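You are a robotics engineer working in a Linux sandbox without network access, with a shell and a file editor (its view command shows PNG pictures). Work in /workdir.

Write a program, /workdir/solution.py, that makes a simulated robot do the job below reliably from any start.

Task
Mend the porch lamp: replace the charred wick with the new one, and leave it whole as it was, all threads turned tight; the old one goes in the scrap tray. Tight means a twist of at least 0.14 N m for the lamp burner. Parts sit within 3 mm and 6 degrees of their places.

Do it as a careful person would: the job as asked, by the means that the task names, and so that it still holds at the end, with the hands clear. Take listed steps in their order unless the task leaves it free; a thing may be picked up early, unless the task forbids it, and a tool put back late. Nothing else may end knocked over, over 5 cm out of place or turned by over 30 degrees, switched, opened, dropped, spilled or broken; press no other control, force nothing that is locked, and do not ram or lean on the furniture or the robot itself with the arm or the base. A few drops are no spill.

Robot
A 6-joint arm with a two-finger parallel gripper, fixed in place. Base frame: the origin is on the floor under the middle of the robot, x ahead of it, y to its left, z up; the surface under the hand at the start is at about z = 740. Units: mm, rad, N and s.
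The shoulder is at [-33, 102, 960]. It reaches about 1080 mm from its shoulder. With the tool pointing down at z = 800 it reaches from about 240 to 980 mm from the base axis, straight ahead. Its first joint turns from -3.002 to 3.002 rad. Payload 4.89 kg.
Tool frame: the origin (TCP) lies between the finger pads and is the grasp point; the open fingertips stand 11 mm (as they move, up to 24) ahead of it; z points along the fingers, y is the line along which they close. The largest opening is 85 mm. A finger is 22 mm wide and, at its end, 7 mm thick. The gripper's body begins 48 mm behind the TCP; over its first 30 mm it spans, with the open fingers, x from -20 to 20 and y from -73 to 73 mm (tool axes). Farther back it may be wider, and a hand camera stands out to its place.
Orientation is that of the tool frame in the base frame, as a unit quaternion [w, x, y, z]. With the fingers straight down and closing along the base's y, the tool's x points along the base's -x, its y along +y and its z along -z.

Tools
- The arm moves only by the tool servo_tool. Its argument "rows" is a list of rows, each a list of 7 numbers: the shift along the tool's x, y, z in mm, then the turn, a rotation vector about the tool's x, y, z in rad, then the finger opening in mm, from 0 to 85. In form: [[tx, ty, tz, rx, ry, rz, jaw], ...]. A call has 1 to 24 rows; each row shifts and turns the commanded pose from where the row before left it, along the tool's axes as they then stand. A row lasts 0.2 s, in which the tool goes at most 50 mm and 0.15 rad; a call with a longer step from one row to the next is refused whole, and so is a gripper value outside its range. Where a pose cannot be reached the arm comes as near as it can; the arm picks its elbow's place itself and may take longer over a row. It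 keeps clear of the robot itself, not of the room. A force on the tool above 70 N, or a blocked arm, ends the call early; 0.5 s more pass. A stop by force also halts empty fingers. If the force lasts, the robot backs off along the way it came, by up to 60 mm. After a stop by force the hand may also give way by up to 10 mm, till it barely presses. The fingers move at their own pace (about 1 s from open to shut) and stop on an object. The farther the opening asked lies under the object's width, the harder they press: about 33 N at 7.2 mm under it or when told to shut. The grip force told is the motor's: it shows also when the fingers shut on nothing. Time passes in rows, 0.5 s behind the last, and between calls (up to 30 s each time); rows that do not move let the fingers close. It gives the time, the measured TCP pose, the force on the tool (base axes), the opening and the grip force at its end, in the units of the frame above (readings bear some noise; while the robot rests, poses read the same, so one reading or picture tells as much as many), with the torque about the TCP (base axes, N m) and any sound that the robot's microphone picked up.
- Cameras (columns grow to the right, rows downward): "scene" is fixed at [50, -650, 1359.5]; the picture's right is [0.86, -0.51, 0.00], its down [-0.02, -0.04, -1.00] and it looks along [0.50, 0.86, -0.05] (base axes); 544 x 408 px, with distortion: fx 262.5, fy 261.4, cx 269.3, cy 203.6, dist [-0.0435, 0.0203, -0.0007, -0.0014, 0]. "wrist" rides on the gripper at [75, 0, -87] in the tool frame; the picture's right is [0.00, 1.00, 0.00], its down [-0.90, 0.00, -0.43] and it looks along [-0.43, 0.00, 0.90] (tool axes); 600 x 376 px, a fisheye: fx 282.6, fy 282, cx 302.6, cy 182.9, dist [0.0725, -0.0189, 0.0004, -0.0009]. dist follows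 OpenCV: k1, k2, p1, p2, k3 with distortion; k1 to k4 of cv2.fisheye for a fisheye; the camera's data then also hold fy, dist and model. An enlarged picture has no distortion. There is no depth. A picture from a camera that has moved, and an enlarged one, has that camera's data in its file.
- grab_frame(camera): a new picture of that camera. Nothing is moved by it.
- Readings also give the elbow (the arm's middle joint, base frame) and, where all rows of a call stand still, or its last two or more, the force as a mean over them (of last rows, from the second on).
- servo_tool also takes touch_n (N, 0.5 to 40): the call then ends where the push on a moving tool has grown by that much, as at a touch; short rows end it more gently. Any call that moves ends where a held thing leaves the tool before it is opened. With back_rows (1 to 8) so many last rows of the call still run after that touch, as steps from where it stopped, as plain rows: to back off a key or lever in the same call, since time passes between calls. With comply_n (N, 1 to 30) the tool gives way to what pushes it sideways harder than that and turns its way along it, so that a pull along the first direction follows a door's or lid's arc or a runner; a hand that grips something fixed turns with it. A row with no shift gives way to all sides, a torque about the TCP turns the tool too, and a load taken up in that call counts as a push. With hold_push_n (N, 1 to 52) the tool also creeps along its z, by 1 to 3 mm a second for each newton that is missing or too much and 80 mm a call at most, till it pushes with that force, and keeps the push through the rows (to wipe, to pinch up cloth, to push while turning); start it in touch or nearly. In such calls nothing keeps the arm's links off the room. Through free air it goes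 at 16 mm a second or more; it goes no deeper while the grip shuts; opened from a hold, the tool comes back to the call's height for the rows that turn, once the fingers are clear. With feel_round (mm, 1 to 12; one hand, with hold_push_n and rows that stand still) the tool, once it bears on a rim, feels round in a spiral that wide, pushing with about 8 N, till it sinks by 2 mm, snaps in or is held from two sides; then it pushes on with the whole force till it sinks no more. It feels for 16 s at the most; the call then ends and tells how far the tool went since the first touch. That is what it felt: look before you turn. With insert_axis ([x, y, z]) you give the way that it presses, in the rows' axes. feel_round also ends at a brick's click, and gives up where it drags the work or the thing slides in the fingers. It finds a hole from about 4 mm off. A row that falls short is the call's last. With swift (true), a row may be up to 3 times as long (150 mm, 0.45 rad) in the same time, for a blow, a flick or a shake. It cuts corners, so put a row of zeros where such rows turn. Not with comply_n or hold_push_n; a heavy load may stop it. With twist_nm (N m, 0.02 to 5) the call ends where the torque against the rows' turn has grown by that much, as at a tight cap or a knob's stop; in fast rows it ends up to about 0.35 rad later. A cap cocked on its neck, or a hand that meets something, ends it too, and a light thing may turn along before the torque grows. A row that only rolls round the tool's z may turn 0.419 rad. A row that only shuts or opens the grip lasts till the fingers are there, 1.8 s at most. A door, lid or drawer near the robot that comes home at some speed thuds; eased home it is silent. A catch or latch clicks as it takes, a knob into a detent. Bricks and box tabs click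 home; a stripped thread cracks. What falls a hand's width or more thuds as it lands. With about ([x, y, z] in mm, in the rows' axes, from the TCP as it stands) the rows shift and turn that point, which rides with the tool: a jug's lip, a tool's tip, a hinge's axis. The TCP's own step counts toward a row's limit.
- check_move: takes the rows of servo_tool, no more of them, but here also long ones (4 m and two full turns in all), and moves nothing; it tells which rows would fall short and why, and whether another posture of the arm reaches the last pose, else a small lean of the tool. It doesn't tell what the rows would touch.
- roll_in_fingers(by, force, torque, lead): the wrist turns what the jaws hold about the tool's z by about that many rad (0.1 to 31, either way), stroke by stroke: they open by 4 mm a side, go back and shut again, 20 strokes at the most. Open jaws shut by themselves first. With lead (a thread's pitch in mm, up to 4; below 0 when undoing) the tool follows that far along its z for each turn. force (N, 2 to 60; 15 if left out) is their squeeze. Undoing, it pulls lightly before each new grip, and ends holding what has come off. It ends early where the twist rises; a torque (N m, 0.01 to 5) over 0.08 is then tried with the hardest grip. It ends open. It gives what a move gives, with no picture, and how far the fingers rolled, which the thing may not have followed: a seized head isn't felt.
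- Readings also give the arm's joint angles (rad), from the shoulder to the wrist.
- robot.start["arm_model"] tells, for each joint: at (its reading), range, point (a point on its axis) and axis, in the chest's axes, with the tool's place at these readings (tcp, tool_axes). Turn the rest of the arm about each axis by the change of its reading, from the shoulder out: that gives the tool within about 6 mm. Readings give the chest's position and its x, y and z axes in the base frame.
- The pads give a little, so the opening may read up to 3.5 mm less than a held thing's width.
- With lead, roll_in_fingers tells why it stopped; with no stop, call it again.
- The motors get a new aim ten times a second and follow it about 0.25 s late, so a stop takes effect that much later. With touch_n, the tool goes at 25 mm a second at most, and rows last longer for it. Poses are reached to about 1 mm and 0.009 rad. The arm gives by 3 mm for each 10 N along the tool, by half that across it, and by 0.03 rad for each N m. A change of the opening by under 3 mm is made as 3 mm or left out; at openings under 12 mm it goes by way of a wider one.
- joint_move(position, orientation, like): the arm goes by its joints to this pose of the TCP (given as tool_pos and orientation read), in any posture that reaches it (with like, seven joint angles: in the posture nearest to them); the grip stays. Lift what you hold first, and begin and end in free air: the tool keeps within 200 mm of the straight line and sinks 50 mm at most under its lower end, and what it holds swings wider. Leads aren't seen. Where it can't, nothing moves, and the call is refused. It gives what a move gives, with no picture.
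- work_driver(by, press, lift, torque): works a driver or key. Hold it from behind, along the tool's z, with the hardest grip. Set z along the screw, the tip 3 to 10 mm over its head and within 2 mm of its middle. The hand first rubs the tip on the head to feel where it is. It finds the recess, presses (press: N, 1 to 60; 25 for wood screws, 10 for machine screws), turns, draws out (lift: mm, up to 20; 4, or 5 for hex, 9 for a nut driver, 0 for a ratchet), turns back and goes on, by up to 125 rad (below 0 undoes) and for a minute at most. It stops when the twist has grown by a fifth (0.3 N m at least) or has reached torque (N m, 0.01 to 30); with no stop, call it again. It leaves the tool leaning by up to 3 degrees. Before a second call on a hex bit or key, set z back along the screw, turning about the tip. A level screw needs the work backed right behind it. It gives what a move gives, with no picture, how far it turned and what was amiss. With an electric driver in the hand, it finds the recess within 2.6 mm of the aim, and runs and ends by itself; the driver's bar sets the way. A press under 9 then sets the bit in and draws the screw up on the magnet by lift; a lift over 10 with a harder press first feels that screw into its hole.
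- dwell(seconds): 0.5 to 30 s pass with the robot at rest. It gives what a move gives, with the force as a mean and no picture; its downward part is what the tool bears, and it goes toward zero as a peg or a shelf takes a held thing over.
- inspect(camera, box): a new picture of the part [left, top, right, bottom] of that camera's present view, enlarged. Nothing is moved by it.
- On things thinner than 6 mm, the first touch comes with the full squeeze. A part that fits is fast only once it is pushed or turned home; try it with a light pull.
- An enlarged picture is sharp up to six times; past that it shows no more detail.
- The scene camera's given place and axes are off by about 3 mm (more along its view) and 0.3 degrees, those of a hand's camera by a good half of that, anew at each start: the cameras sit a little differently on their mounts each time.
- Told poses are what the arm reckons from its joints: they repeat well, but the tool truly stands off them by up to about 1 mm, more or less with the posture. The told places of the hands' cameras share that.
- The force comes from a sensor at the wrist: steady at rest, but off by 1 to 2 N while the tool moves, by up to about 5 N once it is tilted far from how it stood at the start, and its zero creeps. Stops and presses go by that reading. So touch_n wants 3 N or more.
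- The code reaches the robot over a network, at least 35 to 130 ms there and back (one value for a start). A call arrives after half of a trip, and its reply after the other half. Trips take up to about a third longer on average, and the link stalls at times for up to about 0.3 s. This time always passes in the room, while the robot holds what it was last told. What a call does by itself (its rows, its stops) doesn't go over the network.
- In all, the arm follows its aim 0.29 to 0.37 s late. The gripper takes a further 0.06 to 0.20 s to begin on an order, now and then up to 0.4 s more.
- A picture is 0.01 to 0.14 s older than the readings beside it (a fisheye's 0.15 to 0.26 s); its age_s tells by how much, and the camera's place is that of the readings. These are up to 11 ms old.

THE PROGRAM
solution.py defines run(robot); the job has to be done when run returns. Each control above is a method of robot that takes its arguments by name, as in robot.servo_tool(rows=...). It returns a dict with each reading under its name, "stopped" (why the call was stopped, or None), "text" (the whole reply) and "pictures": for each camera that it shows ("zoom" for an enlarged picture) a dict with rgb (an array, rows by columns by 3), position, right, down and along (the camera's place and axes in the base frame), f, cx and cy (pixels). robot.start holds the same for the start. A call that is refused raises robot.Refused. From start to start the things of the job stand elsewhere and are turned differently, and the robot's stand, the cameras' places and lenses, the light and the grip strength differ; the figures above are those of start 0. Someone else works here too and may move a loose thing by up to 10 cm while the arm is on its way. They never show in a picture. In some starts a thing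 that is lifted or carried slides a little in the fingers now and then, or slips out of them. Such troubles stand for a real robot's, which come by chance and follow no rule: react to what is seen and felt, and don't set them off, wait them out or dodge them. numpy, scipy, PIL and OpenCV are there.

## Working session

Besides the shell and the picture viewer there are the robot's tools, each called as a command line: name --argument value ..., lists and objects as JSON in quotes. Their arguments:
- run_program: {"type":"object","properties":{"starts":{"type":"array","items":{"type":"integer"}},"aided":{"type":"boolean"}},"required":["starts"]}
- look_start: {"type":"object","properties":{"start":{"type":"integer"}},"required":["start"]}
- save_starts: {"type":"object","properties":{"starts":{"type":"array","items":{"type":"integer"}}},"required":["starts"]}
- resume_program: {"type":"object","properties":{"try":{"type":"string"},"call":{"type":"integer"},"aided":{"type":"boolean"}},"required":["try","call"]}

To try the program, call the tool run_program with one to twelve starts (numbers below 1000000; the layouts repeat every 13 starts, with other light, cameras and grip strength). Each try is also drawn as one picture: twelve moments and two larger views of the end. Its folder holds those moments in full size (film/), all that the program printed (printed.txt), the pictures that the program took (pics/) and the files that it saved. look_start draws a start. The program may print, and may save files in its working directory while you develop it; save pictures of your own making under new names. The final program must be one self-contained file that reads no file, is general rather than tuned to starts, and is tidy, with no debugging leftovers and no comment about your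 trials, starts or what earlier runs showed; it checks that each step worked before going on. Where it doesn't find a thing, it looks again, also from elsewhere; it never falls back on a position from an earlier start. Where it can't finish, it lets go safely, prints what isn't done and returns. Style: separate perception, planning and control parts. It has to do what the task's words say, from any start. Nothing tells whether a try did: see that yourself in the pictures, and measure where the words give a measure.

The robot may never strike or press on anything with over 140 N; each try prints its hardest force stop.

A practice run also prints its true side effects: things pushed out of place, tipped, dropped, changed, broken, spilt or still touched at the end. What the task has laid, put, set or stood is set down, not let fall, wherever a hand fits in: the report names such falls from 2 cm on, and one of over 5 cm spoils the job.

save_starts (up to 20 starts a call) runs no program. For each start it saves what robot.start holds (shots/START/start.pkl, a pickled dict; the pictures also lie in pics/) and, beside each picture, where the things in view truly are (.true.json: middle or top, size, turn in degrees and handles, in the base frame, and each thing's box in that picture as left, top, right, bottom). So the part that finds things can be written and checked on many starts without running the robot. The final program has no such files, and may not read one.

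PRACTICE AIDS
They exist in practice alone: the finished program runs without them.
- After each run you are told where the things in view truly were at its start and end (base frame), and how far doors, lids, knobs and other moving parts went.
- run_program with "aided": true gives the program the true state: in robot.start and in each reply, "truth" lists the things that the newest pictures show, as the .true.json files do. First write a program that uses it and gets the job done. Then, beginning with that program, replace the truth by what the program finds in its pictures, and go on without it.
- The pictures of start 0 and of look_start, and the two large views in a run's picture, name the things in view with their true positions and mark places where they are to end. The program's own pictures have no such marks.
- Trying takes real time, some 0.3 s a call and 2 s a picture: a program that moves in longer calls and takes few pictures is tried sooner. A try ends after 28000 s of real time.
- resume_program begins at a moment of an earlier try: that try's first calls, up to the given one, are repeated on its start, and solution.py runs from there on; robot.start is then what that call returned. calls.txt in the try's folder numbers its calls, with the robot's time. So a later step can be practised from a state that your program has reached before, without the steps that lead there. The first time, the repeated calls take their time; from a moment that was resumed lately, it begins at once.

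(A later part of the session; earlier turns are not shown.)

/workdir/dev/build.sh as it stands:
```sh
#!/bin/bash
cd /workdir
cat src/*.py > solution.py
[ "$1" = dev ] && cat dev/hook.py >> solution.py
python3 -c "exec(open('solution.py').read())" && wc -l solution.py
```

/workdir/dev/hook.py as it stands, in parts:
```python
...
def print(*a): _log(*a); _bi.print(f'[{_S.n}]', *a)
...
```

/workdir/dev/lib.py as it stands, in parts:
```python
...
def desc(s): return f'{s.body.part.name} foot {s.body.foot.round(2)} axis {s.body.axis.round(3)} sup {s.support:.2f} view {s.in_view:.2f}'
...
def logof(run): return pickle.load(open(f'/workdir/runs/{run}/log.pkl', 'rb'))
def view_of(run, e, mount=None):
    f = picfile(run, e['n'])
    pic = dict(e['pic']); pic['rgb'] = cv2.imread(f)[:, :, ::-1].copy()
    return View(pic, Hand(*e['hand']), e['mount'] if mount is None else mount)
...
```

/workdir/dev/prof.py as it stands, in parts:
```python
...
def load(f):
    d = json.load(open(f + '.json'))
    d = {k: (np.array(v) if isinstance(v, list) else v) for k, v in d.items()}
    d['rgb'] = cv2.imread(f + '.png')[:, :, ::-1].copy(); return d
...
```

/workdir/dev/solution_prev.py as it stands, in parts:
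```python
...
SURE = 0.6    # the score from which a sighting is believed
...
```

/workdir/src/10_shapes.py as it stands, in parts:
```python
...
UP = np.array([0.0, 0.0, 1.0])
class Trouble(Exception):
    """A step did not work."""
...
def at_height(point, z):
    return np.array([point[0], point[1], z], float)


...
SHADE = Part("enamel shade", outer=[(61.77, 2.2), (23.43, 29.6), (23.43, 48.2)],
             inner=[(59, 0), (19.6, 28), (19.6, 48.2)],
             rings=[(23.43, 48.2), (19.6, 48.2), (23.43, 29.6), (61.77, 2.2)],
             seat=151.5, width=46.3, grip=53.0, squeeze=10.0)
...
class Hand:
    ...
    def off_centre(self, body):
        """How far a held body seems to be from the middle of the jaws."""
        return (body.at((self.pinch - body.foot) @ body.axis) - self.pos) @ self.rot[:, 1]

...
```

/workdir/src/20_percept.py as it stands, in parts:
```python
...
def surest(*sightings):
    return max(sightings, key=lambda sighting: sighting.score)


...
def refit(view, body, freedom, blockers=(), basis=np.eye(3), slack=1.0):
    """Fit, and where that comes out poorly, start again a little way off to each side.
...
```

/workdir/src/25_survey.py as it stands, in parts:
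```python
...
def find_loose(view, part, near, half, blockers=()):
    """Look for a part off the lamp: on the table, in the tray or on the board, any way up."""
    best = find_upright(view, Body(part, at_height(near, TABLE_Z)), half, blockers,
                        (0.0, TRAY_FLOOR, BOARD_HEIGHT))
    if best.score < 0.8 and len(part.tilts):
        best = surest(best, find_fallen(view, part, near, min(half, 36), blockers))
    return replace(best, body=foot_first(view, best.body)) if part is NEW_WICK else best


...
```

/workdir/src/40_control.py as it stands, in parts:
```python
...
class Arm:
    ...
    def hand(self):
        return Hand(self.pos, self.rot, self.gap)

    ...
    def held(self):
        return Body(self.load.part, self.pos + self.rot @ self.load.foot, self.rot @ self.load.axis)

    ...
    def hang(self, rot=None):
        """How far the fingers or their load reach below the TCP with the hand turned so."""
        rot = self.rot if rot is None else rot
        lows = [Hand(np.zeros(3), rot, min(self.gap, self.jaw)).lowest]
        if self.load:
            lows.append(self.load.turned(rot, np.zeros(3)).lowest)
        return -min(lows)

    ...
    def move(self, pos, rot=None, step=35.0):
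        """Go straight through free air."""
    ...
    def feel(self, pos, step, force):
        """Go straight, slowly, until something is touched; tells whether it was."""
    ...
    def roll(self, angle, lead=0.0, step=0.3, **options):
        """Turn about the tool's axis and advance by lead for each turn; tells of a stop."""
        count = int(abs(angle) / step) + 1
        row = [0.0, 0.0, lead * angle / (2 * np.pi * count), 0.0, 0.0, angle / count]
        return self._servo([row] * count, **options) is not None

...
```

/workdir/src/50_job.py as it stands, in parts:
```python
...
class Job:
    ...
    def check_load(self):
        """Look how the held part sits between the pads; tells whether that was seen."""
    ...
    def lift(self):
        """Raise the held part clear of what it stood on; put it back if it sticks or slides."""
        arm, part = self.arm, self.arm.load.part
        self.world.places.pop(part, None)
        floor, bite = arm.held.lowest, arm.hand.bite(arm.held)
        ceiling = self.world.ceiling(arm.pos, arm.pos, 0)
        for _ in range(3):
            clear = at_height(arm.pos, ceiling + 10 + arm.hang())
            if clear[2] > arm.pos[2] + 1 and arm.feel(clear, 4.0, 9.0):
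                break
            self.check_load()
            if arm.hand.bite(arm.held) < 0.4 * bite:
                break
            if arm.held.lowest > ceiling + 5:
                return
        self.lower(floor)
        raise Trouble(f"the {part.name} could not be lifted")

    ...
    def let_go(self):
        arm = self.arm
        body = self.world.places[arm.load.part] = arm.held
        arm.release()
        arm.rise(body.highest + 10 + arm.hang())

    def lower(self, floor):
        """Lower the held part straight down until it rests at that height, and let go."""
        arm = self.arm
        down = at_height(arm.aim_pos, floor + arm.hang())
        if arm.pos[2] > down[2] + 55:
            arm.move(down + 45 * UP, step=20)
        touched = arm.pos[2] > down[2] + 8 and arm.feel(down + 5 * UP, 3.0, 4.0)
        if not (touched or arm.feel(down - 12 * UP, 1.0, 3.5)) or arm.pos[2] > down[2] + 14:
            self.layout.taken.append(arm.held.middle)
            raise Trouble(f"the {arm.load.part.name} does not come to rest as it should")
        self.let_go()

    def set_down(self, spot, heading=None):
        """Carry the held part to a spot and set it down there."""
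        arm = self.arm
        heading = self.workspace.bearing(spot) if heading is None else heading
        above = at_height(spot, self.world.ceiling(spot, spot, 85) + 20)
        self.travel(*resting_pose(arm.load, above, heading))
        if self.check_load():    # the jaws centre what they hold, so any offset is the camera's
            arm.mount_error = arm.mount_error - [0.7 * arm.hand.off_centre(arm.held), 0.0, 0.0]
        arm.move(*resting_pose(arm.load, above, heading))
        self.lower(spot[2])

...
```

View /workdir/pics/a.png

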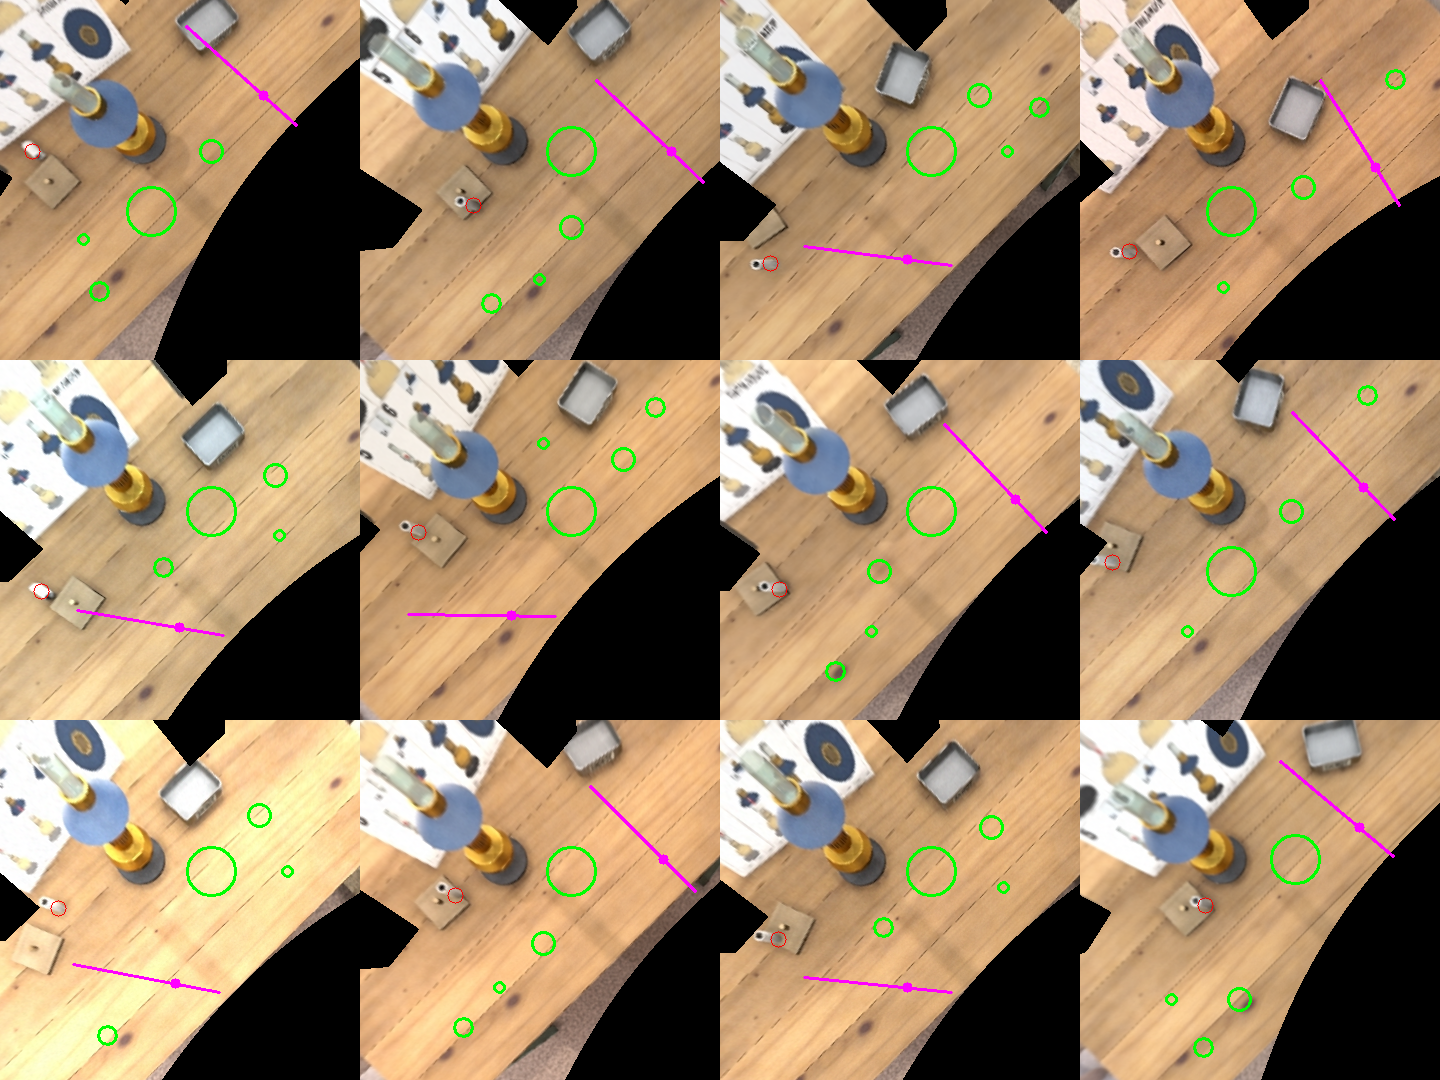

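```bash
cd /workdir; python3 - <<'E'
s=open('src/50_job.py').read()
s=s.replace('''        if self.check_load():    # the jaws centre what they hold, so any offset is the camera's
            arm.mount_error = arm.mount_error - [0.7 * arm.hand.off_centre(arm.held), 0.0, 0.0]
''','''        self.check_load()
''')
old=s[s.index('    def lower(self, floor):'):s.index('    def set_down')]
new='''    def lower(self, floor, allowed=4.0):
        """Lower the held part until it rests, at most allowed above that floor, and let go."""
        arm = self.arm
        down = at_height(arm.aim_pos, floor + arm.hang())
        if arm.pos[2] > down[2] + 55:
            arm.move(down + 45 * UP, step=20)
        touched = arm.pos[2] > down[2] + 8 and arm.feel(down + 5 * UP, 3.0, 4.0)
        if not (touched or arm.feel(down - 12 * UP, 1.0, 3.5)) or arm.pos[2] > down[2] + allowed:
            self.layout.taken.append(arm.held.middle)
            raise Trouble(f"the {arm.load.part.name} does not come to rest as it should")
        self.let_go()

'''
s=s.replace(old,new)
s=s.replace('''        self.lower(floor)
        raise Trouble(f"the {part.name} could not be lifted")''','''        self.lower(floor, allowed=part.height)
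        raise Trouble(f"the {part.name} could not be lifted")''')
open('src/50_job.py','w').write(s)
s=open('src/25_survey.py').read()
s=s.replace('''    if best.score < 0.8 and len(part.tilts):
''','''    if best.score < SURE:    # it may lean on the edge of something
        best = surest(best, refit(view, best.body, (20, 20, 5, 0.1, 0.1, 0.004), blockers, slack=3))
    if best.score < 0.8 and len(part.tilts):
''')
open('src/25_survey.py','w').write(s)
E
cat > dev/t13.py <<'E'
exec(open('/workdir/dev/lib.py').read())
np.set_printoptions(precision=2, suppress=True, linewidth=200)
run='014_start3'; m=np.array([-2.13,-1.64,4.3]); k=0
for e in logof(run):
    if e['fn']=='find_upright' and e['part']=='enamel shade' and e['n']>41 and k<8:
        k+=1; v=view_of(run,e,m); s=find_loose(v,SHADE,e['guess'][0],18); print(e['n'],round(e['sup'],2),desc(s))
E
python3 dev/t13.py; sh dev/build.sh dev; grep -n "touch_n': 3.5" runs/014_start2/log.txt | cut -c1-170 | head -20
```

```text
47 0.39 enamel shade foot [510.06 609.14 744.78] axis [ 0.07 -0.04  1.  ] sup 0.96 view 1.00
49 0.42 enamel shade foot [509.96 609.09 744.77] axis [ 0.07 -0.04  1.  ] sup 0.94 view 1.00
54 0.43 enamel shade foot [507.6  609.75 745.61] axis [ 0.07 -0.04  1.  ] sup 0.95 view 1.00
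56 0.35 enamel shade foot [662.94 508.42 742.01] axis [-0.08 -0.08  0.99] sup 0.20 view 1.00
58 0.13 enamel shade foot [736.23 309.57 746.08] axis [0.03 0.03 1.  ] sup 0.15 view 1.00
60 0.13 enamel shade foot [735.53 309.12 746.97] axis [0.03 0.02 1.  ] sup 0.14 view 1.00
65 0.4 enamel shade foot [508.01 610.61 744.42] axis [ 0.07 -0.04  1.  ] sup 0.94 view 1.00
67 0.45 enamel shade foot [655.86 507.26 747.23] axis [-0.1   0.01  0.99] sup 0.17 view 1.00
1582 solution.py
60:    44 t73 n18 d[ 1.1  0.1 17. ] r0.00 j36 {'touch_n': 3.5} -> [593.8, 451.7, 794.9] F[0.5, 0.5, 0.5] Mz-0.01 g46.4/27.3 stopped in row 6: the force on the tool change
91:    67 t113 n18 d[ 2.5  0.2 16.8] r0.00 j27 {'touch_n': 3.5} -> [735.1, 330.1, 861.1] F[0.9, 0.6, 1.1] Mz-0.01 g33.7/22.7 stopped in row 8: the force on the tool chang
120:    88 t144 n18 d[-0.2 -0.1 17. ] r0.00 j16 {'touch_n': 3.5} -> [606.2, 260.6, 790.2] F[-0.1, -0.4, 0.0] Mz0.0 g26.4/26.5 stopped in row 10: the force on the tool cha
190:   149 t256 n17 d[ 0.   0.1 17. ] r0.00 j36 {'touch_n': 3.5} -> [185.5, 679.8, 782.4] F[-0.7, -0.5, 0.4] Mz0.01 g48.8/28.7 stopped in row 8: the force on the tool cha
227:   176 t294 n18 d[ 0.1  0.  17. ] r0.00 j15 {'touch_n': 3.5} -> [788.4, 521.1, 786.5] F[-0.9, -0.2, 0.9] Mz0.02 g22.4/27.8 stopped in row 9: the force on the tool cha
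```

run_program --starts '[3,8,9,12]' --aided true

```text
start 3: the program ran to its end; ended at 605 s after 363 calls; force stops 0; side effects: none; picture: runs/015_start3/film.png
truly, at the start (base frame, mm): lamp font middle [664.0, 507.0, 798.0], turned 11.0 degrees; new wick middle [386.0, 732.0, 761.0], turned 93.0 degrees; glass chimney middle [664.0, 507.0, 920.0], turned 11.0 degrees; enamel shade middle [664.0, 507.0, 916.0], turned 11.0 degrees; lamp burner middle [664.0, 507.0, 841.0], turned 11.0 degrees; charred wick middle [664.0, 507.0, 839.0], turned 11.0 degrees; scrap tray inside top [734.0, 311.0, 744.0], turned -24.0 degrees; scrap tray middle [734.0, 311.0, 752.0], turned -24.0 degrees
truly, at the end (base frame, mm): lamp font middle [664.0, 506.0, 798.0], turned 11.0 degrees; flame spreader middle [664.0, 506.0, 858.0], turned 12.0 degrees; glass chimney middle [664.0, 507.0, 920.0], turned 9.0 degrees; enamel shade middle [664.0, 507.0, 916.0], turned 13.0 degrees; lamp burner middle [664.0, 506.0, 841.0], turned -2.0 degrees; charred wick middle [737.0, 313.0, 765.0], turned -5.0 degrees; scrap tray inside top [734.0, 311.0, 744.0], turned -24.0 degrees
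truly, parts that move: cake box left side turns from 90 (shut) to 0 (open) degrees: 0 at the start, 0 to 0 on the way, 0 at the end; cake box left lid wing turns from 90 (shut) to 0 (open) degrees: 0 at the start, 0 to 0 on the way, 0 at the end; cake box left front ear turns from 90 (shut) to 0 (open) degrees: -0 at the start, -0 to -0 on the way, -0 at the end; cake box left back ear turns from 90 (shut) to 0 (open) degrees: 0 at the start, 0 to 0 on the way, 0 at the end
[363] The lamp is mended.

start 8: the program ran to its end; ended at 623 s after 364 calls; force stops 0; side effects: none; picture: runs/015_start8/film.png
truly, at the start (base frame, mm): lamp font middle [650.0, 555.0, 798.0], turned -42.0 degrees; new wick middle [529.0, 758.0, 761.0], turned -20.0 degrees; glass chimney middle [650.0, 555.0, 920.0], turned -42.0 degrees; enamel shade middle [650.0, 555.0, 916.0], turned -42.0 degrees; lamp burner middle [650.0, 555.0, 841.0], turned -42.0 degrees; scrap tray inside top [812.0, 424.0, 744.0], turned -43.0 degrees
truly, at the end (base frame, mm): lamp font middle [650.0, 555.0, 798.0], turned -42.0 degrees; flame spreader middle [650.0, 555.0, 858.0], turned -39.0 degrees; glass chimney middle [651.0, 555.0, 920.0], turned -41.0 degrees; enamel shade middle [651.0, 555.0, 916.0], turned -42.0 degrees; lamp burner middle [650.0, 555.0, 841.0], turned -54.0 degrees; charred wick middle [816.0, 426.0, 765.0], turned -56.0 degrees; scrap tray inside top [812.0, 424.0, 744.0], turned -43.0 degrees
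[364] The lamp is mended.

start 9: the program ran to its end; ended at 633 s after 357 calls; force stops 0; side effects: none; picture: runs/015_start9/film.png
truly, at the start (base frame, mm): lamp font middle [586.0, 656.0, 798.0], turned -34.0 degrees; new wick middle [498.0, 766.0, 770.0], turned 14.0 degrees; glass chimney middle [586.0, 656.0, 920.0], turned -34.0 degrees; enamel shade middle [586.0, 656.0, 916.0], turned -34.0 degrees; lamp burner middle [586.0, 656.0, 841.0], turned -34.0 degrees; scrap tray inside top [871.0, 432.0, 744.0], turned -57.0 degrees
truly, at the end (base frame, mm): lamp font middle [586.0, 656.0, 798.0], turned -34.0 degrees; flame spreader middle [586.0, 657.0, 858.0], turned -33.0 degrees; glass chimney middle [586.0, 655.0, 920.0], turned -32.0 degrees; enamel shade middle [586.0, 655.0, 916.0], turned -35.0 degrees; lamp burner middle [586.0, 656.0, 841.0], turned -45.0 degrees; charred wick middle [874.0, 433.0, 765.0], turned -57.0 degrees; scrap tray inside top [871.0, 432.0, 744.0], turned -57.0 degrees
truly, parts that move: cake box left side turns from 90 (shut) to 0 (open) degrees: 0 at the start, 0 to 0 on the way, 0 at the end
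[357] The lamp is mended.

start 12: the program ran to its end; ended at 657 s after 394 calls; force stops 0; side effects: none; picture: runs/015_start12/film.png
truly, at the start (base frame, mm): lamp font middle [595.0, 608.0, 798.0], turned -70.0 degrees; new wick middle [266.0, 759.0, 751.0], turned -40.0 degrees; glass chimney middle [595.0, 608.0, 920.0], turned -70.0 degrees; enamel shade middle [595.0, 608.0, 916.0], turned -70.0 degrees; lamp burner middle [595.0, 608.0, 841.0], turned -70.0 degrees; scrap tray inside top [730.0, 409.0, 744.0], turned -34.0 degrees
truly, at the end (base frame, mm): lamp font middle [595.0, 608.0, 798.0], turned -70.0 degrees; flame spreader middle [594.0, 607.0, 858.0], turned -69.0 degrees; glass chimney middle [596.0, 607.0, 920.0], turned -69.0 degrees; enamel shade middle [596.0, 607.0, 916.0], turned -71.0 degrees; lamp burner middle [595.0, 608.0, 841.0], turned -82.0 degrees; charred wick middle [733.0, 411.0, 765.0], turned -102.0 degrees; scrap tray inside top [730.0, 409.0, 744.0], turned -34.0 degrees
[394] The lamp is mended.
```

View /workdir/runs/015_start12/film.png

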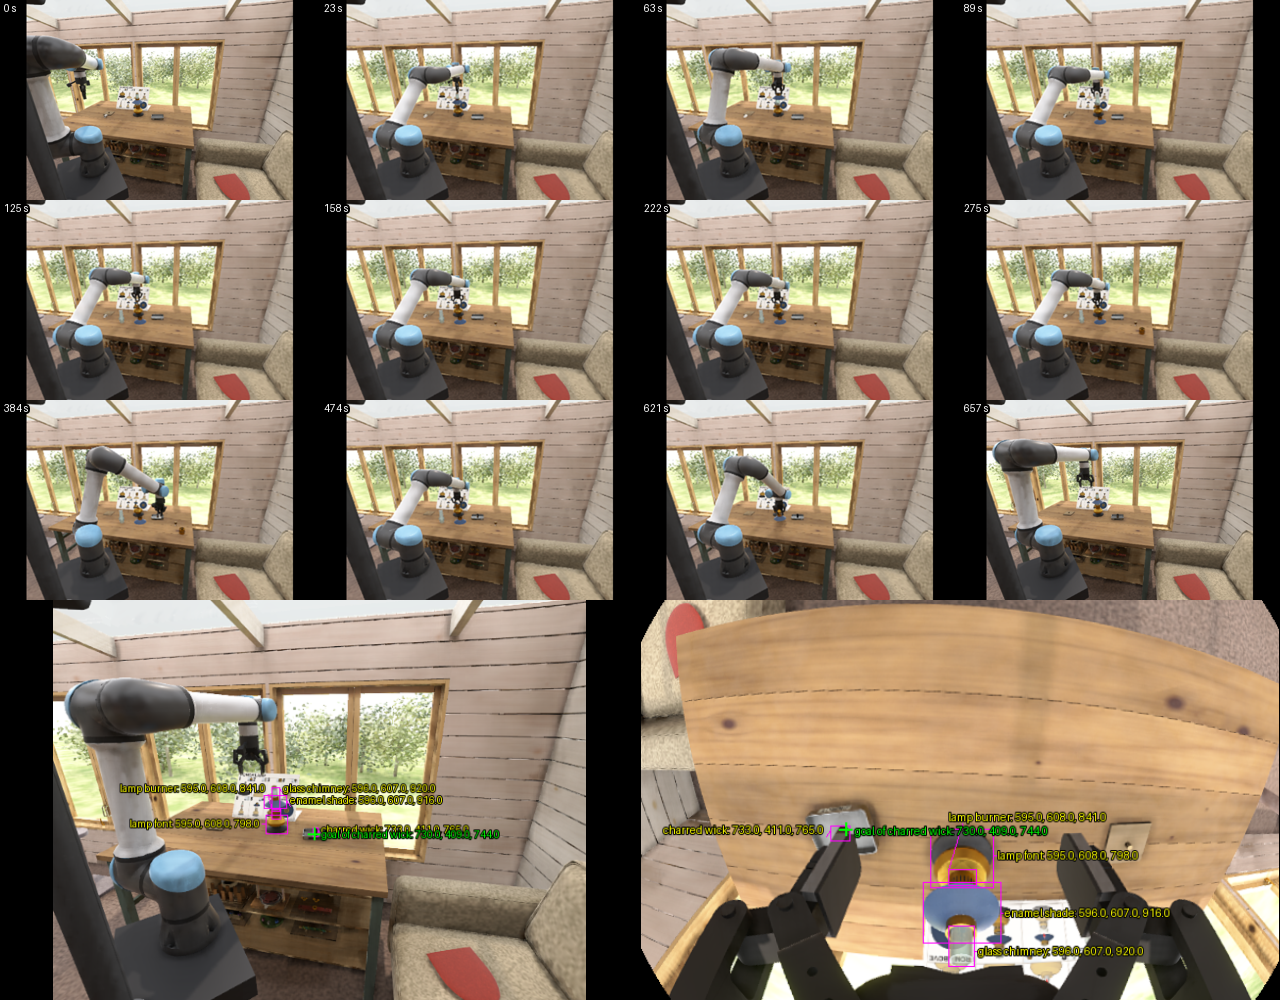

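```bash
cd /workdir; grep -n "^#\|^  \*" runs/015_start12/log.txt | cut -c1-215
```

```text
6:  * find_upright enamel shade mid [597.65 608.54 917.51] foot_z 893.4 ax [-0.006, -0.003, 1.0] sup 0.83 view 0.83 (0.9s)  TRUE [595.0, 608.0, 916.0] yaw -70.0 tilt 0
7:# calibrate
11:  * find_upright enamel shade mid [596.82 606.09 913.72] foot_z 889.6 ax [-0.004, 0.001, 1.0] sup 0.91 view 0.77 (0.3s)  TRUE [595.0, 608.0, 916.0] yaw -70.0 tilt 0
15:  * find_upright enamel shade mid [597.54 609.76 913.37] foot_z 889.3 ax [-0.002, -0.007, 1.0] sup 0.93 view 0.72 (0.3s)  TRUE [595.0, 608.0, 916.0] yaw -70.0 tilt 0
20:  * find_upright enamel shade mid [593.21 607.69 913.34] foot_z 889.2 ax [0.004, 0.001, 1.0] sup 0.92 view 0.77 (0.3s)  TRUE [595.0, 608.0, 916.0] yaw -70.0 tilt 0
21:  * find_mount_error [-0.9   2.15 -2.12]
25:# search_tray
29:# search_table new wick [596.93 606.07 740.  ]
35:  * find_upright new wick mid [282.   740.98 769.9 ] foot_z 749.0 ax [-0.0, 0.0, 1.0] sup 0.14 view 1.00 (0.1s)  TRUE [266.0, 759.0, 751.0] yaw -40.0 tilt 90
36:  * find_fallen new wick mid [268.46 757.04 751.82] foot_z 752.0 ax [-0.64, -0.768, -0.007] sup 0.85 view 1.00 (1.0s)  TRUE [266.0, 759.0, 751.0] yaw -40.0 tilt 90
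37:  * foot_first [-0.64 -0.77 -0.01]
38:# take_off enamel shade
43:  * find_upright enamel shade mid [595.85 607.99 915.79] foot_z 891.7 ax [-0.004, 0.001, 1.0] sup 0.90 view 0.76 (0.1s)  TRUE [595.0, 608.0, 916.0] yaw -70.0 tilt 0
44:# pick enamel shade
52:  * find_in_hand enamel shade mid [ 595.42  607.66 1019.68] foot_z 995.6 ax [-0.007, 0.004, 1.0] sup 0.88 view 0.86 (0.1s) tool [ 1.05  0.16 53.21] moved [0.42 0.05 0.31] swing 0.005 TRUE [595.0, 607.0, 1020.0] y
53:# set_down [536.93 436.07 740.  ]
59:  * find_in_hand enamel shade mid [537.17 436.33 812.15] foot_z 788.0 ax [-0.003, -0.001, 1.0] sup 0.91 view 0.85 (0.1s) tool [ 0.84  0.21 53.15] moved [-0.17 -0.05 -0.16] swing 0.002 TRUE [537.0, 436.0, 812.0] y
65:# take_off enamel shade
69:  * find_upright enamel shade mid [537.1  436.75 764.32] foot_z 740.2 ax [-0.004, 0.002, 1.0] sup 0.95 view 1.00 (0.3s)  TRUE [537.0, 436.0, 764.0] yaw -76.0 tilt 0
70:# take_off glass chimney
75:  * find_upright glass chimney mid [595.61 607.35 919.67] foot_z 852.2 ax [-0.002, 0.004, 1.0] sup 0.85 view 0.98 (0.1s)  TRUE [595.0, 607.0, 920.0] yaw -70.0 tilt 0
76:# pick glass chimney
83:  * find_in_hand glass chimney mid [595.78 608.31 955.82] foot_z 888.3 ax [-0.003, 0.004, 1.0] sup 0.81 view 0.91 (1.2s) tool [  3.69  -0.46 119.72] moved [-0.16  0.48 -0.56] swing 0.002 TRUE [596.0, 608.0, 956.0
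84:# set_down [376.93 526.07 740.  ]
89:  * find_in_hand glass chimney mid [376.94 526.31 858.07] foot_z 790.6 ax [0.002, 0.001, 1.0] sup 0.89 view 0.90 (0.1s) tool [  3.66  -0.33 119.68] moved [-0.04  0.13 -0.14] swing 0.001 TRUE [377.0, 526.0, 858.0]
95:# take_off glass chimney
99:  * find_upright glass chimney mid [376.63 525.56 807.71] foot_z 740.2 ax [-0.003, 0.003, 1.0] sup 0.88 view 1.00 (0.2s)  TRUE [376.0, 525.0, 807.0] yaw -60.0 tilt 0
100:# take_off flame spreader
104:  * find_upright flame spreader mid [595.19 608.04 857.71] foot_z 837.7 ax [-0.001, 0.0, 1.0] sup 0.97 view 0.92 (0.0s)  TRUE [595.0, 608.0, 858.0] yaw -70.0 tilt 0
105:# pick flame spreader
112:  * find_in_hand flame spreader mid [595.47 608.39 892.73] foot_z 872.7 ax [-0.014, -0.005, 1.0] sup 0.86 view 0.82 (0.0s) tool [-0.51  0.36 51.17] moved [-0.63  0.23  0.38] swing 0.014 TRUE [595.0, 608.0, 893.0
113:# set_down [786.93 176.07 740.  ]
118:  * find_in_hand flame spreader mid [786.26 175.78 809.32] foot_z 789.3 ax [0.003, -0.001, 1.0] sup 0.91 view 0.82 (0.0s) tool [-0.48  0.59 51.58] moved [0.04 0.23 0.11] swing 0.002 TRUE [786.0, 175.0, 810.0] ya
124:# take_off flame spreader
128:  * find_upright flame spreader mid [785.49 175.92 759.71] foot_z 739.7 ax [-0.002, 0.0, 1.0] sup 0.94 view 1.00 (0.1s)  TRUE [785.0, 176.0, 760.0] yaw -105.0 tilt 0
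129:# take_off burner
135:  * find_upright burner mid [595.2  608.14 840.68] foot_z 818.2 ax [-0.005, 0.001, 1.0] sup 0.95 view 0.93 (0.4s)  TRUE [595.0, 608.0, 841.0] yaw -70.0 tilt 0
136:# unscrew burner
181:  * find_in_hand burner mid [594.63 608.23 892.04] foot_z 869.5 ax [-0.002, -0.004, 1.0] sup 0.94 view 0.86 (0.0s) tool [-0.59 -0.04 41.76] moved [-0.38 -0.02  0.33] swing 0.010 TRUE [594.0, 608.0, 892.0] yaw 50
182:# set_down [746.93  46.07 740.  ]
189:  * find_in_hand burner mid [746.29  46.5  811.57] foot_z 789.1 ax [0.004, -0.006, 1.0] sup 0.95 view 0.88 (0.0s) tool [-0.68  0.38 41.84] moved [ 0.02  0.43 -0.02] swing 0.004 TRUE [746.0, 46.0, 812.0] yaw -133
195:# take_off burner
200:  * find_upright burner mid [745.26  46.01 762.7 ] foot_z 740.2 ax [-0.002, 0.003, 1.0] sup 0.94 view 1.00 (0.2s)  TRUE [745.0, 46.0, 762.0] yaw -133.0 tilt 0
201:# scrap charred wick
207:  * find_upright charred wick mid [595.1  608.21 839.35] foot_z 818.4 ax [-0.003, 0.0, 1.0] sup 0.96 view 0.79 (0.0s)  TRUE [595.0, 608.0, 839.0] yaw -70.0 tilt 0
208:# pick charred wick [744.52 410.59 790.  ]
215:  * find_in_hand charred wick mid [594.25 608.65 887.53] foot_z 866.6 ax [-0.008, 0.004, 1.0] sup 0.91 view 0.85 (0.0s) tool [-0.1   0.26 42.07] moved [0.21 0.45 0.12] swing 0.007 TRUE [594.0, 608.0, 887.0] yaw 
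216:# sight_tray
220:  * tray [733.18 409.82 740.  ] 139.78829956054688 109.27978515625 [[730.0, 409.0, 752.0]]
221:# set_down [733.18 409.82 744.  ]
225:  * find_in_hand charred wick mid [733.11 409.7  810.91] foot_z 790.0 ax [0.006, -0.001, 1.0] sup 0.95 view 0.70 (0.0s) tool [-0.11  0.04 42.1 ] moved [-0.07 -0.13 -0.07] swing 0.002 TRUE [733.0, 410.0, 811.0] y
231:# scrap charred wick
235:  * find_upright charred wick mid [732.99 411.08 765.13] foot_z 744.2 ax [-0.003, 0.001, 1.0] sup 0.99 view 1.00 (0.1s)  TRUE [733.0, 411.0, 765.0] yaw -102.0 tilt 0
236:# sight_tray
240:  * tray [734.33 410.3  740.  ] 139.78829956054688 108.58641815185547 [[730.0, 409.0, 752.0]]
241:# put_on new wick
247:  * find_upright new wick mid [265.1  752.96 764.81] foot_z 743.9 ax [-0.001, -0.001, 1.0] sup 0.19 view 1.00 (0.1s)  TRUE [266.0, 759.0, 751.0] yaw -40.0 tilt 90
248:  * find_fallen new wick mid [265.91 758.8  751.19] foot_z 751.3 ax [-0.639, -0.769, -0.005] sup 0.96 view 1.00 (0.5s)  TRUE [266.0, 759.0, 751.0] yaw -40.0 tilt 90
249:  * foot_first [-0.64 -0.77 -0.01]
250:# turn_over new wick
251:# pick new wick
258:  * find_in_hand new wick mid [265.79 759.71 791.42] foot_z 791.5 ax [-0.639, -0.769, -0.002] sup 0.96 view 0.77 (0.0s) tool [-25.81   0.29  14.58] moved [-0.31  0.37  0.07] swing 0.005 TRUE [266.0, 759.0, 791.0
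259:# set_down [636.93 206.07 740.  ] 
266:  * find_in_hand new wick mid [636.81 206.89 801.55] foot_z 801.6 ax [-0.775, -0.633, -0.003] sup 0.93 view 0.77 (0.0s) tool [-25.85   0.47  14.54] moved [-0.01  0.16 -0.06] swing 0.002 TRUE [637.0, 207.0, 801.0
272:# put_on new wick
277:  * find_upright new wick mid [632.83 206.28 764.91] foot_z 744.0 ax [-0.0, 0.001, 1.0] sup 0.16 view 1.00 (0.1s)  TRUE [637.0, 207.0, 751.0] yaw -51.0 tilt 90
278:  * find_fallen new wick mid [637.04 206.33 751.39] foot_z 751.4 ax [-0.774, -0.633, -0.002] sup 0.96 view 1.00 (0.6s)  TRUE [637.0, 207.0, 751.0] yaw -51.0 tilt 90
279:  * foot_first [-0.77 -0.63 -0.  ]
280:# turn_over new wick
281:# quarter_turn new wick 
288:  * find_in_hand new wick mid [635.96 206.22 791.64] foot_z 791.7 ax [-0.776, -0.631, -0.002] sup 0.96 view 0.75 (0.0s) tool [-21.35   0.24  31.84] moved [ 0.82  0.33 -0.08] swing 0.002 TRUE [637.0, 207.0, 791.0
295:# put_on new wick
299:  * find_upright new wick mid [611.71 186.45 761.39] foot_z 740.5 ax [-0.002, 0.002, 1.0] sup 0.97 view 1.00 (0.1s)  TRUE [612.0, 186.0, 761.0] yaw -50.0 tilt 0
300:  * foot_first [-0.  0.  1.]
301:# pick new wick [595.15 608.21 876.  ]
308:  * find_in_hand new wick mid [611.71 186.61 800.81] foot_z 779.9 ax [-0.003, 0.002, 1.0] sup 0.94 view 0.84 (0.0s) tool [ 0.17  0.44 42.19] moved [0.39 0.6  0.18] swing 0.000 TRUE [612.0, 186.0, 801.0] yaw -50.
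309:# insert
314:  * find_upright font mid [595.49 607.6  797.9 ] foot_z 739.9 ax [-0.003, 0.0, 1.0] sup 0.89 view 1.00 (0.1s)  TRUE [595.0, 608.0, 798.0] yaw -70.0 tilt 0
317:  * find_in_hand new wick mid [639.74 565.57 889.99] foot_z 869.1 ax [0.001, 0.006, 1.0] sup 0.84 view 0.74 (0.2s) tool [-0.08  0.27 41.91] moved [-0.25 -0.17 -0.28] swing 0.001 TRUE [640.0, 566.0, 890.0] yaw -3
321:  * find_in_hand new wick mid [595.22 607.42 885.69] foot_z 864.8 ax [0.003, -0.003, 1.0] sup 0.87 view 0.75 (0.0s) tool [-0.17  0.34 41.82] moved [-0.08 -0.08 -0.2 ] swing 0.001 TRUE [595.0, 607.0, 885.0] yaw -
327:# put_on new wick
331:  * find_upright new wick mid [595.54 607.   839.46] foot_z 818.6 ax [-0.002, 0.001, 1.0] sup 0.99 view 0.79 (0.0s)  TRUE [595.0, 607.0, 839.0] yaw -34.0 tilt 0
332:# put_on burner
338:  * find_upright burner mid [745.64  46.28 762.91] foot_z 740.4 ax [-0.002, 0.003, 1.0] sup 0.93 view 1.00 (0.2s)  TRUE [745.0, 46.0, 762.0] yaw -133.0 tilt 0
339:# pick burner [595.59 606.98 880.38]
346:  * find_in_hand burner mid [745.4   47.31 802.64] foot_z 780.1 ax [-0.002, 0.002, 1.0] sup 0.93 view 0.89 (0.0s) tool [ 0.91  0.25 42.96] moved [0.18 0.43 0.38] swing 0.000 TRUE [745.0, 47.0, 802.0] yaw -133.0 
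347:# insert
353:  * find_upright font mid [595.63 607.82 797.93] foot_z 739.9 ax [-0.001, -0.0, 1.0] sup 0.86 view 0.78 (0.1s)  TRUE [595.0, 608.0, 798.0] yaw -70.0 tilt 0
356:  * find_in_hand burner mid [649.72 555.66 896.92] foot_z 874.4 ax [-0.002, 0.0, 1.0] sup 0.95 view 0.89 (0.0s) tool [ 0.93  0.12 42.98] moved [ 0.02 -0.13  0.02] swing 0.001 TRUE [649.0, 555.0, 897.0] yaw -88.0
360:  * find_in_hand burner mid [595.93 607.83 891.93] foot_z 869.4 ax [-0.002, 0.0, 1.0] sup 0.95 view 0.89 (0.0s) tool [ 0.96  0.08 42.97] moved [ 0.03 -0.18  0.29] swing 0.000 TRUE [596.0, 608.0, 892.0] yaw -88.0
366:# put_on burner
370:  * find_upright burner mid [594.98 608.   849.93] foot_z 827.4 ax [-0.003, 0.001, 1.0] sup 0.93 view 1.00 (0.6s)  TRUE [595.0, 608.0, 850.0] yaw -88.0 tilt 0
371:# tighten burner
403:# put_on flame spreader
409:  * find_upright flame spreader mid [785.48 175.82 759.72] foot_z 739.7 ax [-0.002, 0.0, 1.0] sup 0.89 view 1.00 (0.1s)  TRUE [785.0, 176.0, 760.0] yaw -105.0 tilt 0
410:# pick flame spreader [595.05 607.97 883.43]
417:  * find_in_hand flame spreader mid [785.39 176.31 799.81] foot_z 779.8 ax [-0.014, 0.007, 1.0] sup 0.85 view 0.83 (0.1s) tool [ 0.01 -0.04 51.49] moved [-0.21  0.15  0.4 ] swing 0.014 TRUE [785.0, 176.0, 800.0]
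418:# insert
423:  * find_upright burner mid [595.19 607.92 841.05] foot_z 818.6 ax [-0.005, 0.0, 1.0] sup 0.94 view 0.89 (0.4s)  TRUE [595.0, 608.0, 841.0] yaw -82.0 tilt 0
426:  * find_in_hand flame spreader mid [639.9  565.03 897.02] foot_z 877.0 ax [0.003, -0.001, 1.0] sup 0.93 view 0.81 (0.0s) tool [-0.41  0.29 51.79] moved [-0.42  0.32  0.3 ] swing 0.003 TRUE [639.0, 564.0, 898.0]
430:  * find_in_hand flame spreader mid [595.01 607.48 892.49] foot_z 872.5 ax [-0.001, 0.004, 1.0] sup 0.88 view 0.82 (0.0s) tool [-0.42  0.21 51.91] moved [-0.07 -0.15  0.12] swing 0.003 TRUE [594.0, 607.0, 893.0]
436:# put_on flame spreader
440:  * find_upright flame spreader mid [594.85 608.08 857.74] foot_z 837.7 ax [-0.001, 0.0, 1.0] sup 0.97 view 0.92 (0.0s)  TRUE [594.0, 607.0, 858.0] yaw -69.0 tilt 0
441:# put_on glass chimney
445:  * find_upright glass chimney mid [376.84 525.62 807.89] foot_z 740.4 ax [-0.003, 0.003, 1.0] sup 0.87 view 1.00 (0.3s)  TRUE [376.0, 525.0, 807.0] yaw -60.0 tilt 0
446:# pick glass chimney [594.86 608.08 897.75]
453:  * find_in_hand glass chimney mid [375.93 525.25 847.74] foot_z 780.2 ax [-0.006, 0.005, 1.0] sup 0.88 view 0.88 (0.1s) tool [  0.05  -0.18 119.76] moved [0.01 0.14 0.05] swing 0.004 TRUE [376.0, 525.0, 847.0] 
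454:# insert
460:  * find_upright burner mid [595.72 607.55 841.52] foot_z 819.0 ax [-0.003, -0.0, 1.0] sup 0.96 view 0.92 (0.6s)  TRUE [595.0, 608.0, 841.0] yaw -82.0 tilt 0
463:  * find_in_hand glass chimney mid [650.59 554.29 958.62] foot_z 891.1 ax [-0.002, -0.005, 1.0] sup 0.83 view 0.88 (1.3s) tool [  0.24  -0.28 119.78] moved [ 0.2  -0.1   0.12] swing 0.001 TRUE [650.0, 554.0, 959
467:  * find_in_hand glass chimney mid [596.21 607.81 954.62] foot_z 887.1 ax [-0.002, -0.005, 1.0] sup 0.85 view 0.88 (1.3s) tool [  0.2   -0.27 119.78] moved [-0.03 -0.13 -0.2 ] swing 0.000 TRUE [596.0, 608.0, 954
473:# put_on glass chimney
477:  * find_upright glass chimney mid [595.73 608.13 919.95] foot_z 852.5 ax [-0.002, 0.004, 1.0] sup 0.84 view 0.98 (0.1s)  TRUE [595.0, 608.0, 920.0] yaw -70.0 tilt 0
478:# put_on enamel shade
483:  * find_upright enamel shade mid [537.16 436.71 764.38] foot_z 740.3 ax [-0.004, 0.002, 1.0] sup 0.95 view 1.00 (0.2s)  TRUE [537.0, 436.0, 764.0] yaw -76.0 tilt 0
484:# pick enamel shade [ 595.84  607.88 1007.52]
491:  * find_in_hand enamel shade mid [536.28 437.14 802.38] foot_z 778.3 ax [-0.004, 0.002, 1.0] sup 0.91 view 0.85 (0.1s) tool [ 0.12  0.54 53.02] moved [-0.14  0.51  0.1 ] swing 0.000 TRUE [536.0, 437.0, 802.0] y
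492:# insert
497:  * find_upright glass chimney mid [596.26 607.82 919.19] foot_z 851.7 ax [-0.002, 0.001, 1.0] sup 0.80 view 0.75 (0.8s)  TRUE [595.0, 608.0, 920.0] yaw -70.0 tilt 0
500:  * find_in_hand enamel shade mid [ 674.46  527.92 1023.6 ] foot_z 999.5 ax [0.004, 0.005, 1.0] sup 0.88 view 0.85 (0.1s) tool [ 0.3   0.33 53.1 ] moved [ 0.18 -0.2   0.19] swing 0.002 TRUE [674.0, 528.0, 1024.0
504:  * find_in_hand enamel shade mid [ 596.43  607.47 1018.4 ] foot_z 994.3 ax [-0.002, -0.001, 1.0] sup 0.87 view 0.85 (0.1s) tool [ 0.24  0.42 53.1 ] moved [ 0.02 -0.12 -0.  ] swing 0.000 TRUE [596.0, 607.0, 1019
511:# put_on enamel shade
516:  * find_upright enamel shade mid [596.42 607.64 915.73] foot_z 891.6 ax [-0.001, -0.001, 1.0] sup 0.94 view 0.77 (0.2s)  TRUE [596.0, 607.0, 916.0] yaw -71.0 tilt 0
```

```bash
cd /workdir; sed -n 136,150p runs/015_start12/log.txt | cut -c1-200; sed -n 371,402p runs/015_start12/log.txt | cut -c1-220; cat runs/015_start12/printed.txt
```

```text
# unscrew burner
    99 t158 n23 d[ 0.2 -0.1 12.8] r2.82 j68  -> [595.0, 607.6, 886.3] F[0.3, -0.1, 0.0] Mz0.01 g68.0/0.0 
   100 t160 n7 d[ 0.1  0.  26.1] r0.00 j68 {'touch_n': 6.0} -> [594.9, 608.0, 860.0] F[0.0, 0.0, -0.1] Mz0.02 g68.0/0.0 
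   101 t161 n2 d[0. 0. 0.] r0.00 j68  -> [594.9, 608.0, 860.3] F[-0.1, 0.1, 0.1] Mz0.02 g68.0/0.0 
   102 t162 n3 d[0. 0. 0.] r0.00 j68  -> [594.9, 608.0, 860.3] F[-0.1, 0.04, -0.05] Mz0.02 g68.0/0.0 
   103 t164 n2 d[0. 0. 0.] r0.00 j36  -> [595.2, 607.9, 860.4] F[0.57, -0.11, 0.2] Mz0.01 g48.3/43.9 
   104 t168 n18 d[ 0.   0.  -2.5] r-5.24 j36 {'twist_nm': 1.0} -> [595.4, 607.7, 863.0] F[-0.5, -0.5, 2.6] Mz-0.02 g48.3/43.7 
   105 t170 n4 d[-0.  -0.  -1.2] r0.00 j36  -> [595.4, 607.7, 863.1] F[-0.2, -0.14, 0.18] Mz0.04 g48.3/44.2 
   106 t171 n4 d[-0.  -0.  -1.2] r0.00 j36  -> [595.4, 607.7, 863.1] F[-0.25, -0.2, -2.57] Mz0.04 g48.3/43.0 
   107 t173 n4 d[-0.  -0.  -1.2] r0.00 j36  -> [595.4, 607.7, 863.0] F[-0.34, -0.35, -7.82] Mz0.02 g48.3/43.4 
   108 t174 n4 d[0.  0.  3.6] r0.00 j36  -> [595.4, 607.7, 863.0] F[-1.25, -0.66, 0.84] Mz0.0 g48.3/44.1 
   109 t175 n2 d[0. 0. 0.] r0.00 j64  -> [595.7, 607.7, 861.8] F[-0.33, 0.01, 0.54] Mz0.01 g64.8/0.1 
   110 t179 n14 d[0. 0. 0.] r5.24 j64  -> [595.5, 608.1, 862.0] F[-0.2, 0.2, -0.4] Mz0.0 g64.8/0.1 
   111 t180 n2 d[ 0.1  0.2 -0.1] r-0.00 j64  -> [595.4, 608.2, 862.2] F[0.2, 0.6, -0.1] Mz0.01 g64.8/0.0 
   112 t181 n3 d[0. 0. 0.] r0.00 j64  -> [595.4, 608.2, 862.1] F[0.21, 0.1, -0.11] Mz0.02 g64.8/0.0 
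# tighten burner
   279 t459 n20 d[ 0.2  0.1 13.1] r-2.41 j68  -> [595.4, 608.2, 895.3] F[0.0, 0.4, -0.1] Mz0.01 g68.5/0.0 
   280 t461 n7 d[-0.1  0.  26. ] r-0.00 j68 {'touch_n': 6.0} -> [595.6, 608.1, 869.3] F[-0.1, 0.4, 0.1] Mz-0.02 g68.5/0.2 
   281 t462 n2 d[ 0. -0. -0.] r0.00 j68  -> [595.6, 608.1, 869.5] F[0.1, 0.2, 0.1] Mz-0.01 g68.5/0.0 
   282 t463 n3 d[0. 0. 0.] r0.00 j68  -> [595.6, 608.1, 869.5] F[-0.08, 0.21, 0.17] Mz-0.01 g68.5/0.0 
   283 t465 n2 d[0. 0. 0.] r0.00 j36  -> [596.0, 607.9, 869.8] F[0.61, -0.26, 0.16] Mz-0.03 g47.7/43.9 
   284 t474 n24 d[0. 0. 0.] r5.24 j36 {'hold_push_n': 5.0, 'twist_nm': 0.12} -> [595.1, 608.1, 867.2] F[-0.2, -1.2, 3.7] Mz0.05 g46.4/42.3 
   285 t476 n2 d[0. 0. 0.] r0.00 j64  -> [595.1, 608.0, 864.7] F[-0.05, -0.03, 0.45] Mz0.02 g64.0/0.1 
   286 t479 n14 d[0. 0. 0.] r-5.23 j64  -> [595.2, 607.9, 864.4] F[0.2, 0.2, -0.4] Mz0.02 g64.0/0.1 
   287 t480 n2 d[-0.1  0.1  0.4] r-0.00 j64  -> [595.3, 608.0, 864.5] F[-0.1, 0.2, 0.3] Mz0.01 g64.0/0.1 
   288 t481 n2 d[-0.3  0.  -2.3] r-0.00 j64  -> [595.1, 608.0, 866.3] F[-0.5, 0.2, 0.0] Mz0.0 g64.0/0.1 
   289 t483 n3 d[0. 0. 0.] r0.00 j64  -> [595.1, 608.0, 866.3] F[-0.3, 0.35, -0.01] Mz0.0 g64.0/0.1 
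   290 t484 n2 d[0. 0. 0.] r0.00 j36  -> [595.2, 607.8, 866.5] F[-0.06, -0.09, 0.2] Mz0.02 g48.8/43.7 
   291 t490 n24 d[0. 0. 0.] r5.24 j36 {'hold_push_n': 5.0, 'twist_nm': 0.12} -> [595.1, 607.8, 864.1] F[1.4, -1.5, 3.2] Mz0.05 g48.8/44.2 
   292 t492 n2 d[0. 0. 0.] r0.00 j64  -> [595.2, 607.8, 864.1] F[-0.19, 0.51, -0.2] Mz0.01 g64.8/0.1 
   293 t495 n14 d[0. 0. 0.] r-5.23 j64  -> [594.1, 608.4, 861.7] F[-0.3, 0.4, -0.2] Mz0.01 g64.8/0.0 
   294 t496 n2 d[-0.  -0.2 -0.3] r0.00 j64  -> [594.3, 608.4, 861.9] F[-0.1, 0.1, 0.2] Mz0.02 g64.8/0.0 
   295 t497 n2 d[ 0.7  0.5 -2.5] r-0.00 j64  -> [595.2, 607.7, 865.1] F[-0.5, 0.9, -0.6] Mz0.0 g64.8/0.0 
   296 t498 n3 d[0. 0. 0.] r0.00 j64  -> [595.2, 607.7, 865.0] F[-0.27, 0.6, -0.46] Mz0.01 g64.8/0.0 
   297 t500 n2 d[0. 0. 0.] r0.00 j36  -> [595.2, 607.8, 865.1] F[-0.41, 0.9, -0.3] Mz0.02 g48.8/44.0 
   298 t506 n24 d[0. 0. 0.] r5.24 j36 {'hold_push_n': 5.0, 'twist_nm': 0.12} -> [595.3, 607.9, 862.7] F[-1.0, -0.3, 4.5] Mz0.04 g48.8/43.7 
   299 t507 n2 d[0. 0. 0.] r0.00 j64  -> [595.4, 607.8, 860.4] F[-0.27, 0.09, 0.97] Mz0.01 g64.8/0.1 
   300 t511 n14 d[0. 0. 0.] r-5.23 j64  -> [595.5, 607.8, 860.6] F[0.2, 0.7, 0.1] Mz0.01 g64.8/0.0 
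   301 t512 n2 d[-0.2 -0.1  0.7] r0.00 j64  -> [595.4, 608.0, 859.5] F[0.0, 0.5, 0.3] Mz0.02 g64.8/0.0 
   302 t513 n2 d[-0.4 -0.  -2.5] r-0.00 j64  -> [595.5, 608.2, 861.7] F[0.0, 0.2, 0.4] Mz0.01 g64.8/0.1 
   303 t514 n3 d[0. 0. 0.] r0.00 j64  -> [595.5, 608.2, 861.6] F[-0.04, 0.41, 0.07] Mz0.01 g64.8/0.1 
   304 t516 n2 d[0. 0. 0.] r0.00 j36  -> [594.8, 607.9, 861.7] F[0.45, -0.1, -0.09] Mz-0.01 g46.4/40.3 
   305 t520 n24 d[0. 0. 0.] r5.24 j36 {'hold_push_n': 5.0, 'twist_nm': 0.12} -> [595.4, 607.8, 860.2] F[0.0, -0.3, 0.6] Mz-0.14 g46.4/40.5 stopped in row 15: the torque grew by the amount asked; the 
   306 t521 n1 d[0. 0. 0.] r0.05 j36  -> [595.4, 607.8, 860.2] F[0.6, 0.2, 0.4] Mz0.16 g46.4/39.7 
   307 t522 n1 d[0. 0. 0.] r0.05 j36  -> [595.4, 607.8, 860.2] F[-0.1, -0.3, 0.4] Mz0.22 g46.4/40.2 
   308 t523 n1 d[0. 0. 0.] r0.05 j36  -> [595.4, 607.8, 860.1] F[-0.1, 0.3, 0.4] Mz0.26 g46.4/40.1 
   309 t524 n2 d[0. 0. 0.] r0.00 j64  -> [595.4, 607.7, 860.1] F[-0.21, 0.27, 0.47] Mz0.04 g64.0/0.0 
[394] The lamp is mended.
```

```bash
cd /workdir; cat > solution.py <<'E'
import numpy as np
from scipy.spatial.transform import Rotation
def run(robot):
    def yaw(o): return Rotation.from_quat(np.roll(o['orientation'], -1)).as_euler('ZYX')[0]
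    S=[0.]*6
    o=robot.servo_tool(rows=[S+[64]]*3); print('free',o['moment'],yaw(o))
    o=robot.servo_tool(rows=[S+[36]]*3); y0=yaw(o); print('grip',o['moment'],o['finger_gap'])
    for k in range(24):
        o=robot.servo_tool(rows=[[0,0,0,0,0,-0.025,36],S+[36],S+[36]])
        print(k,round(yaw(o)-y0,3),o['moment'][2],o['finger_gap'],[(t['yaw']) for t in o.get('truth',[]) if 'burner' in t['name']])
    robot.servo_tool(rows=[S+[64]]*3)
E
```

```text
(no output)
```

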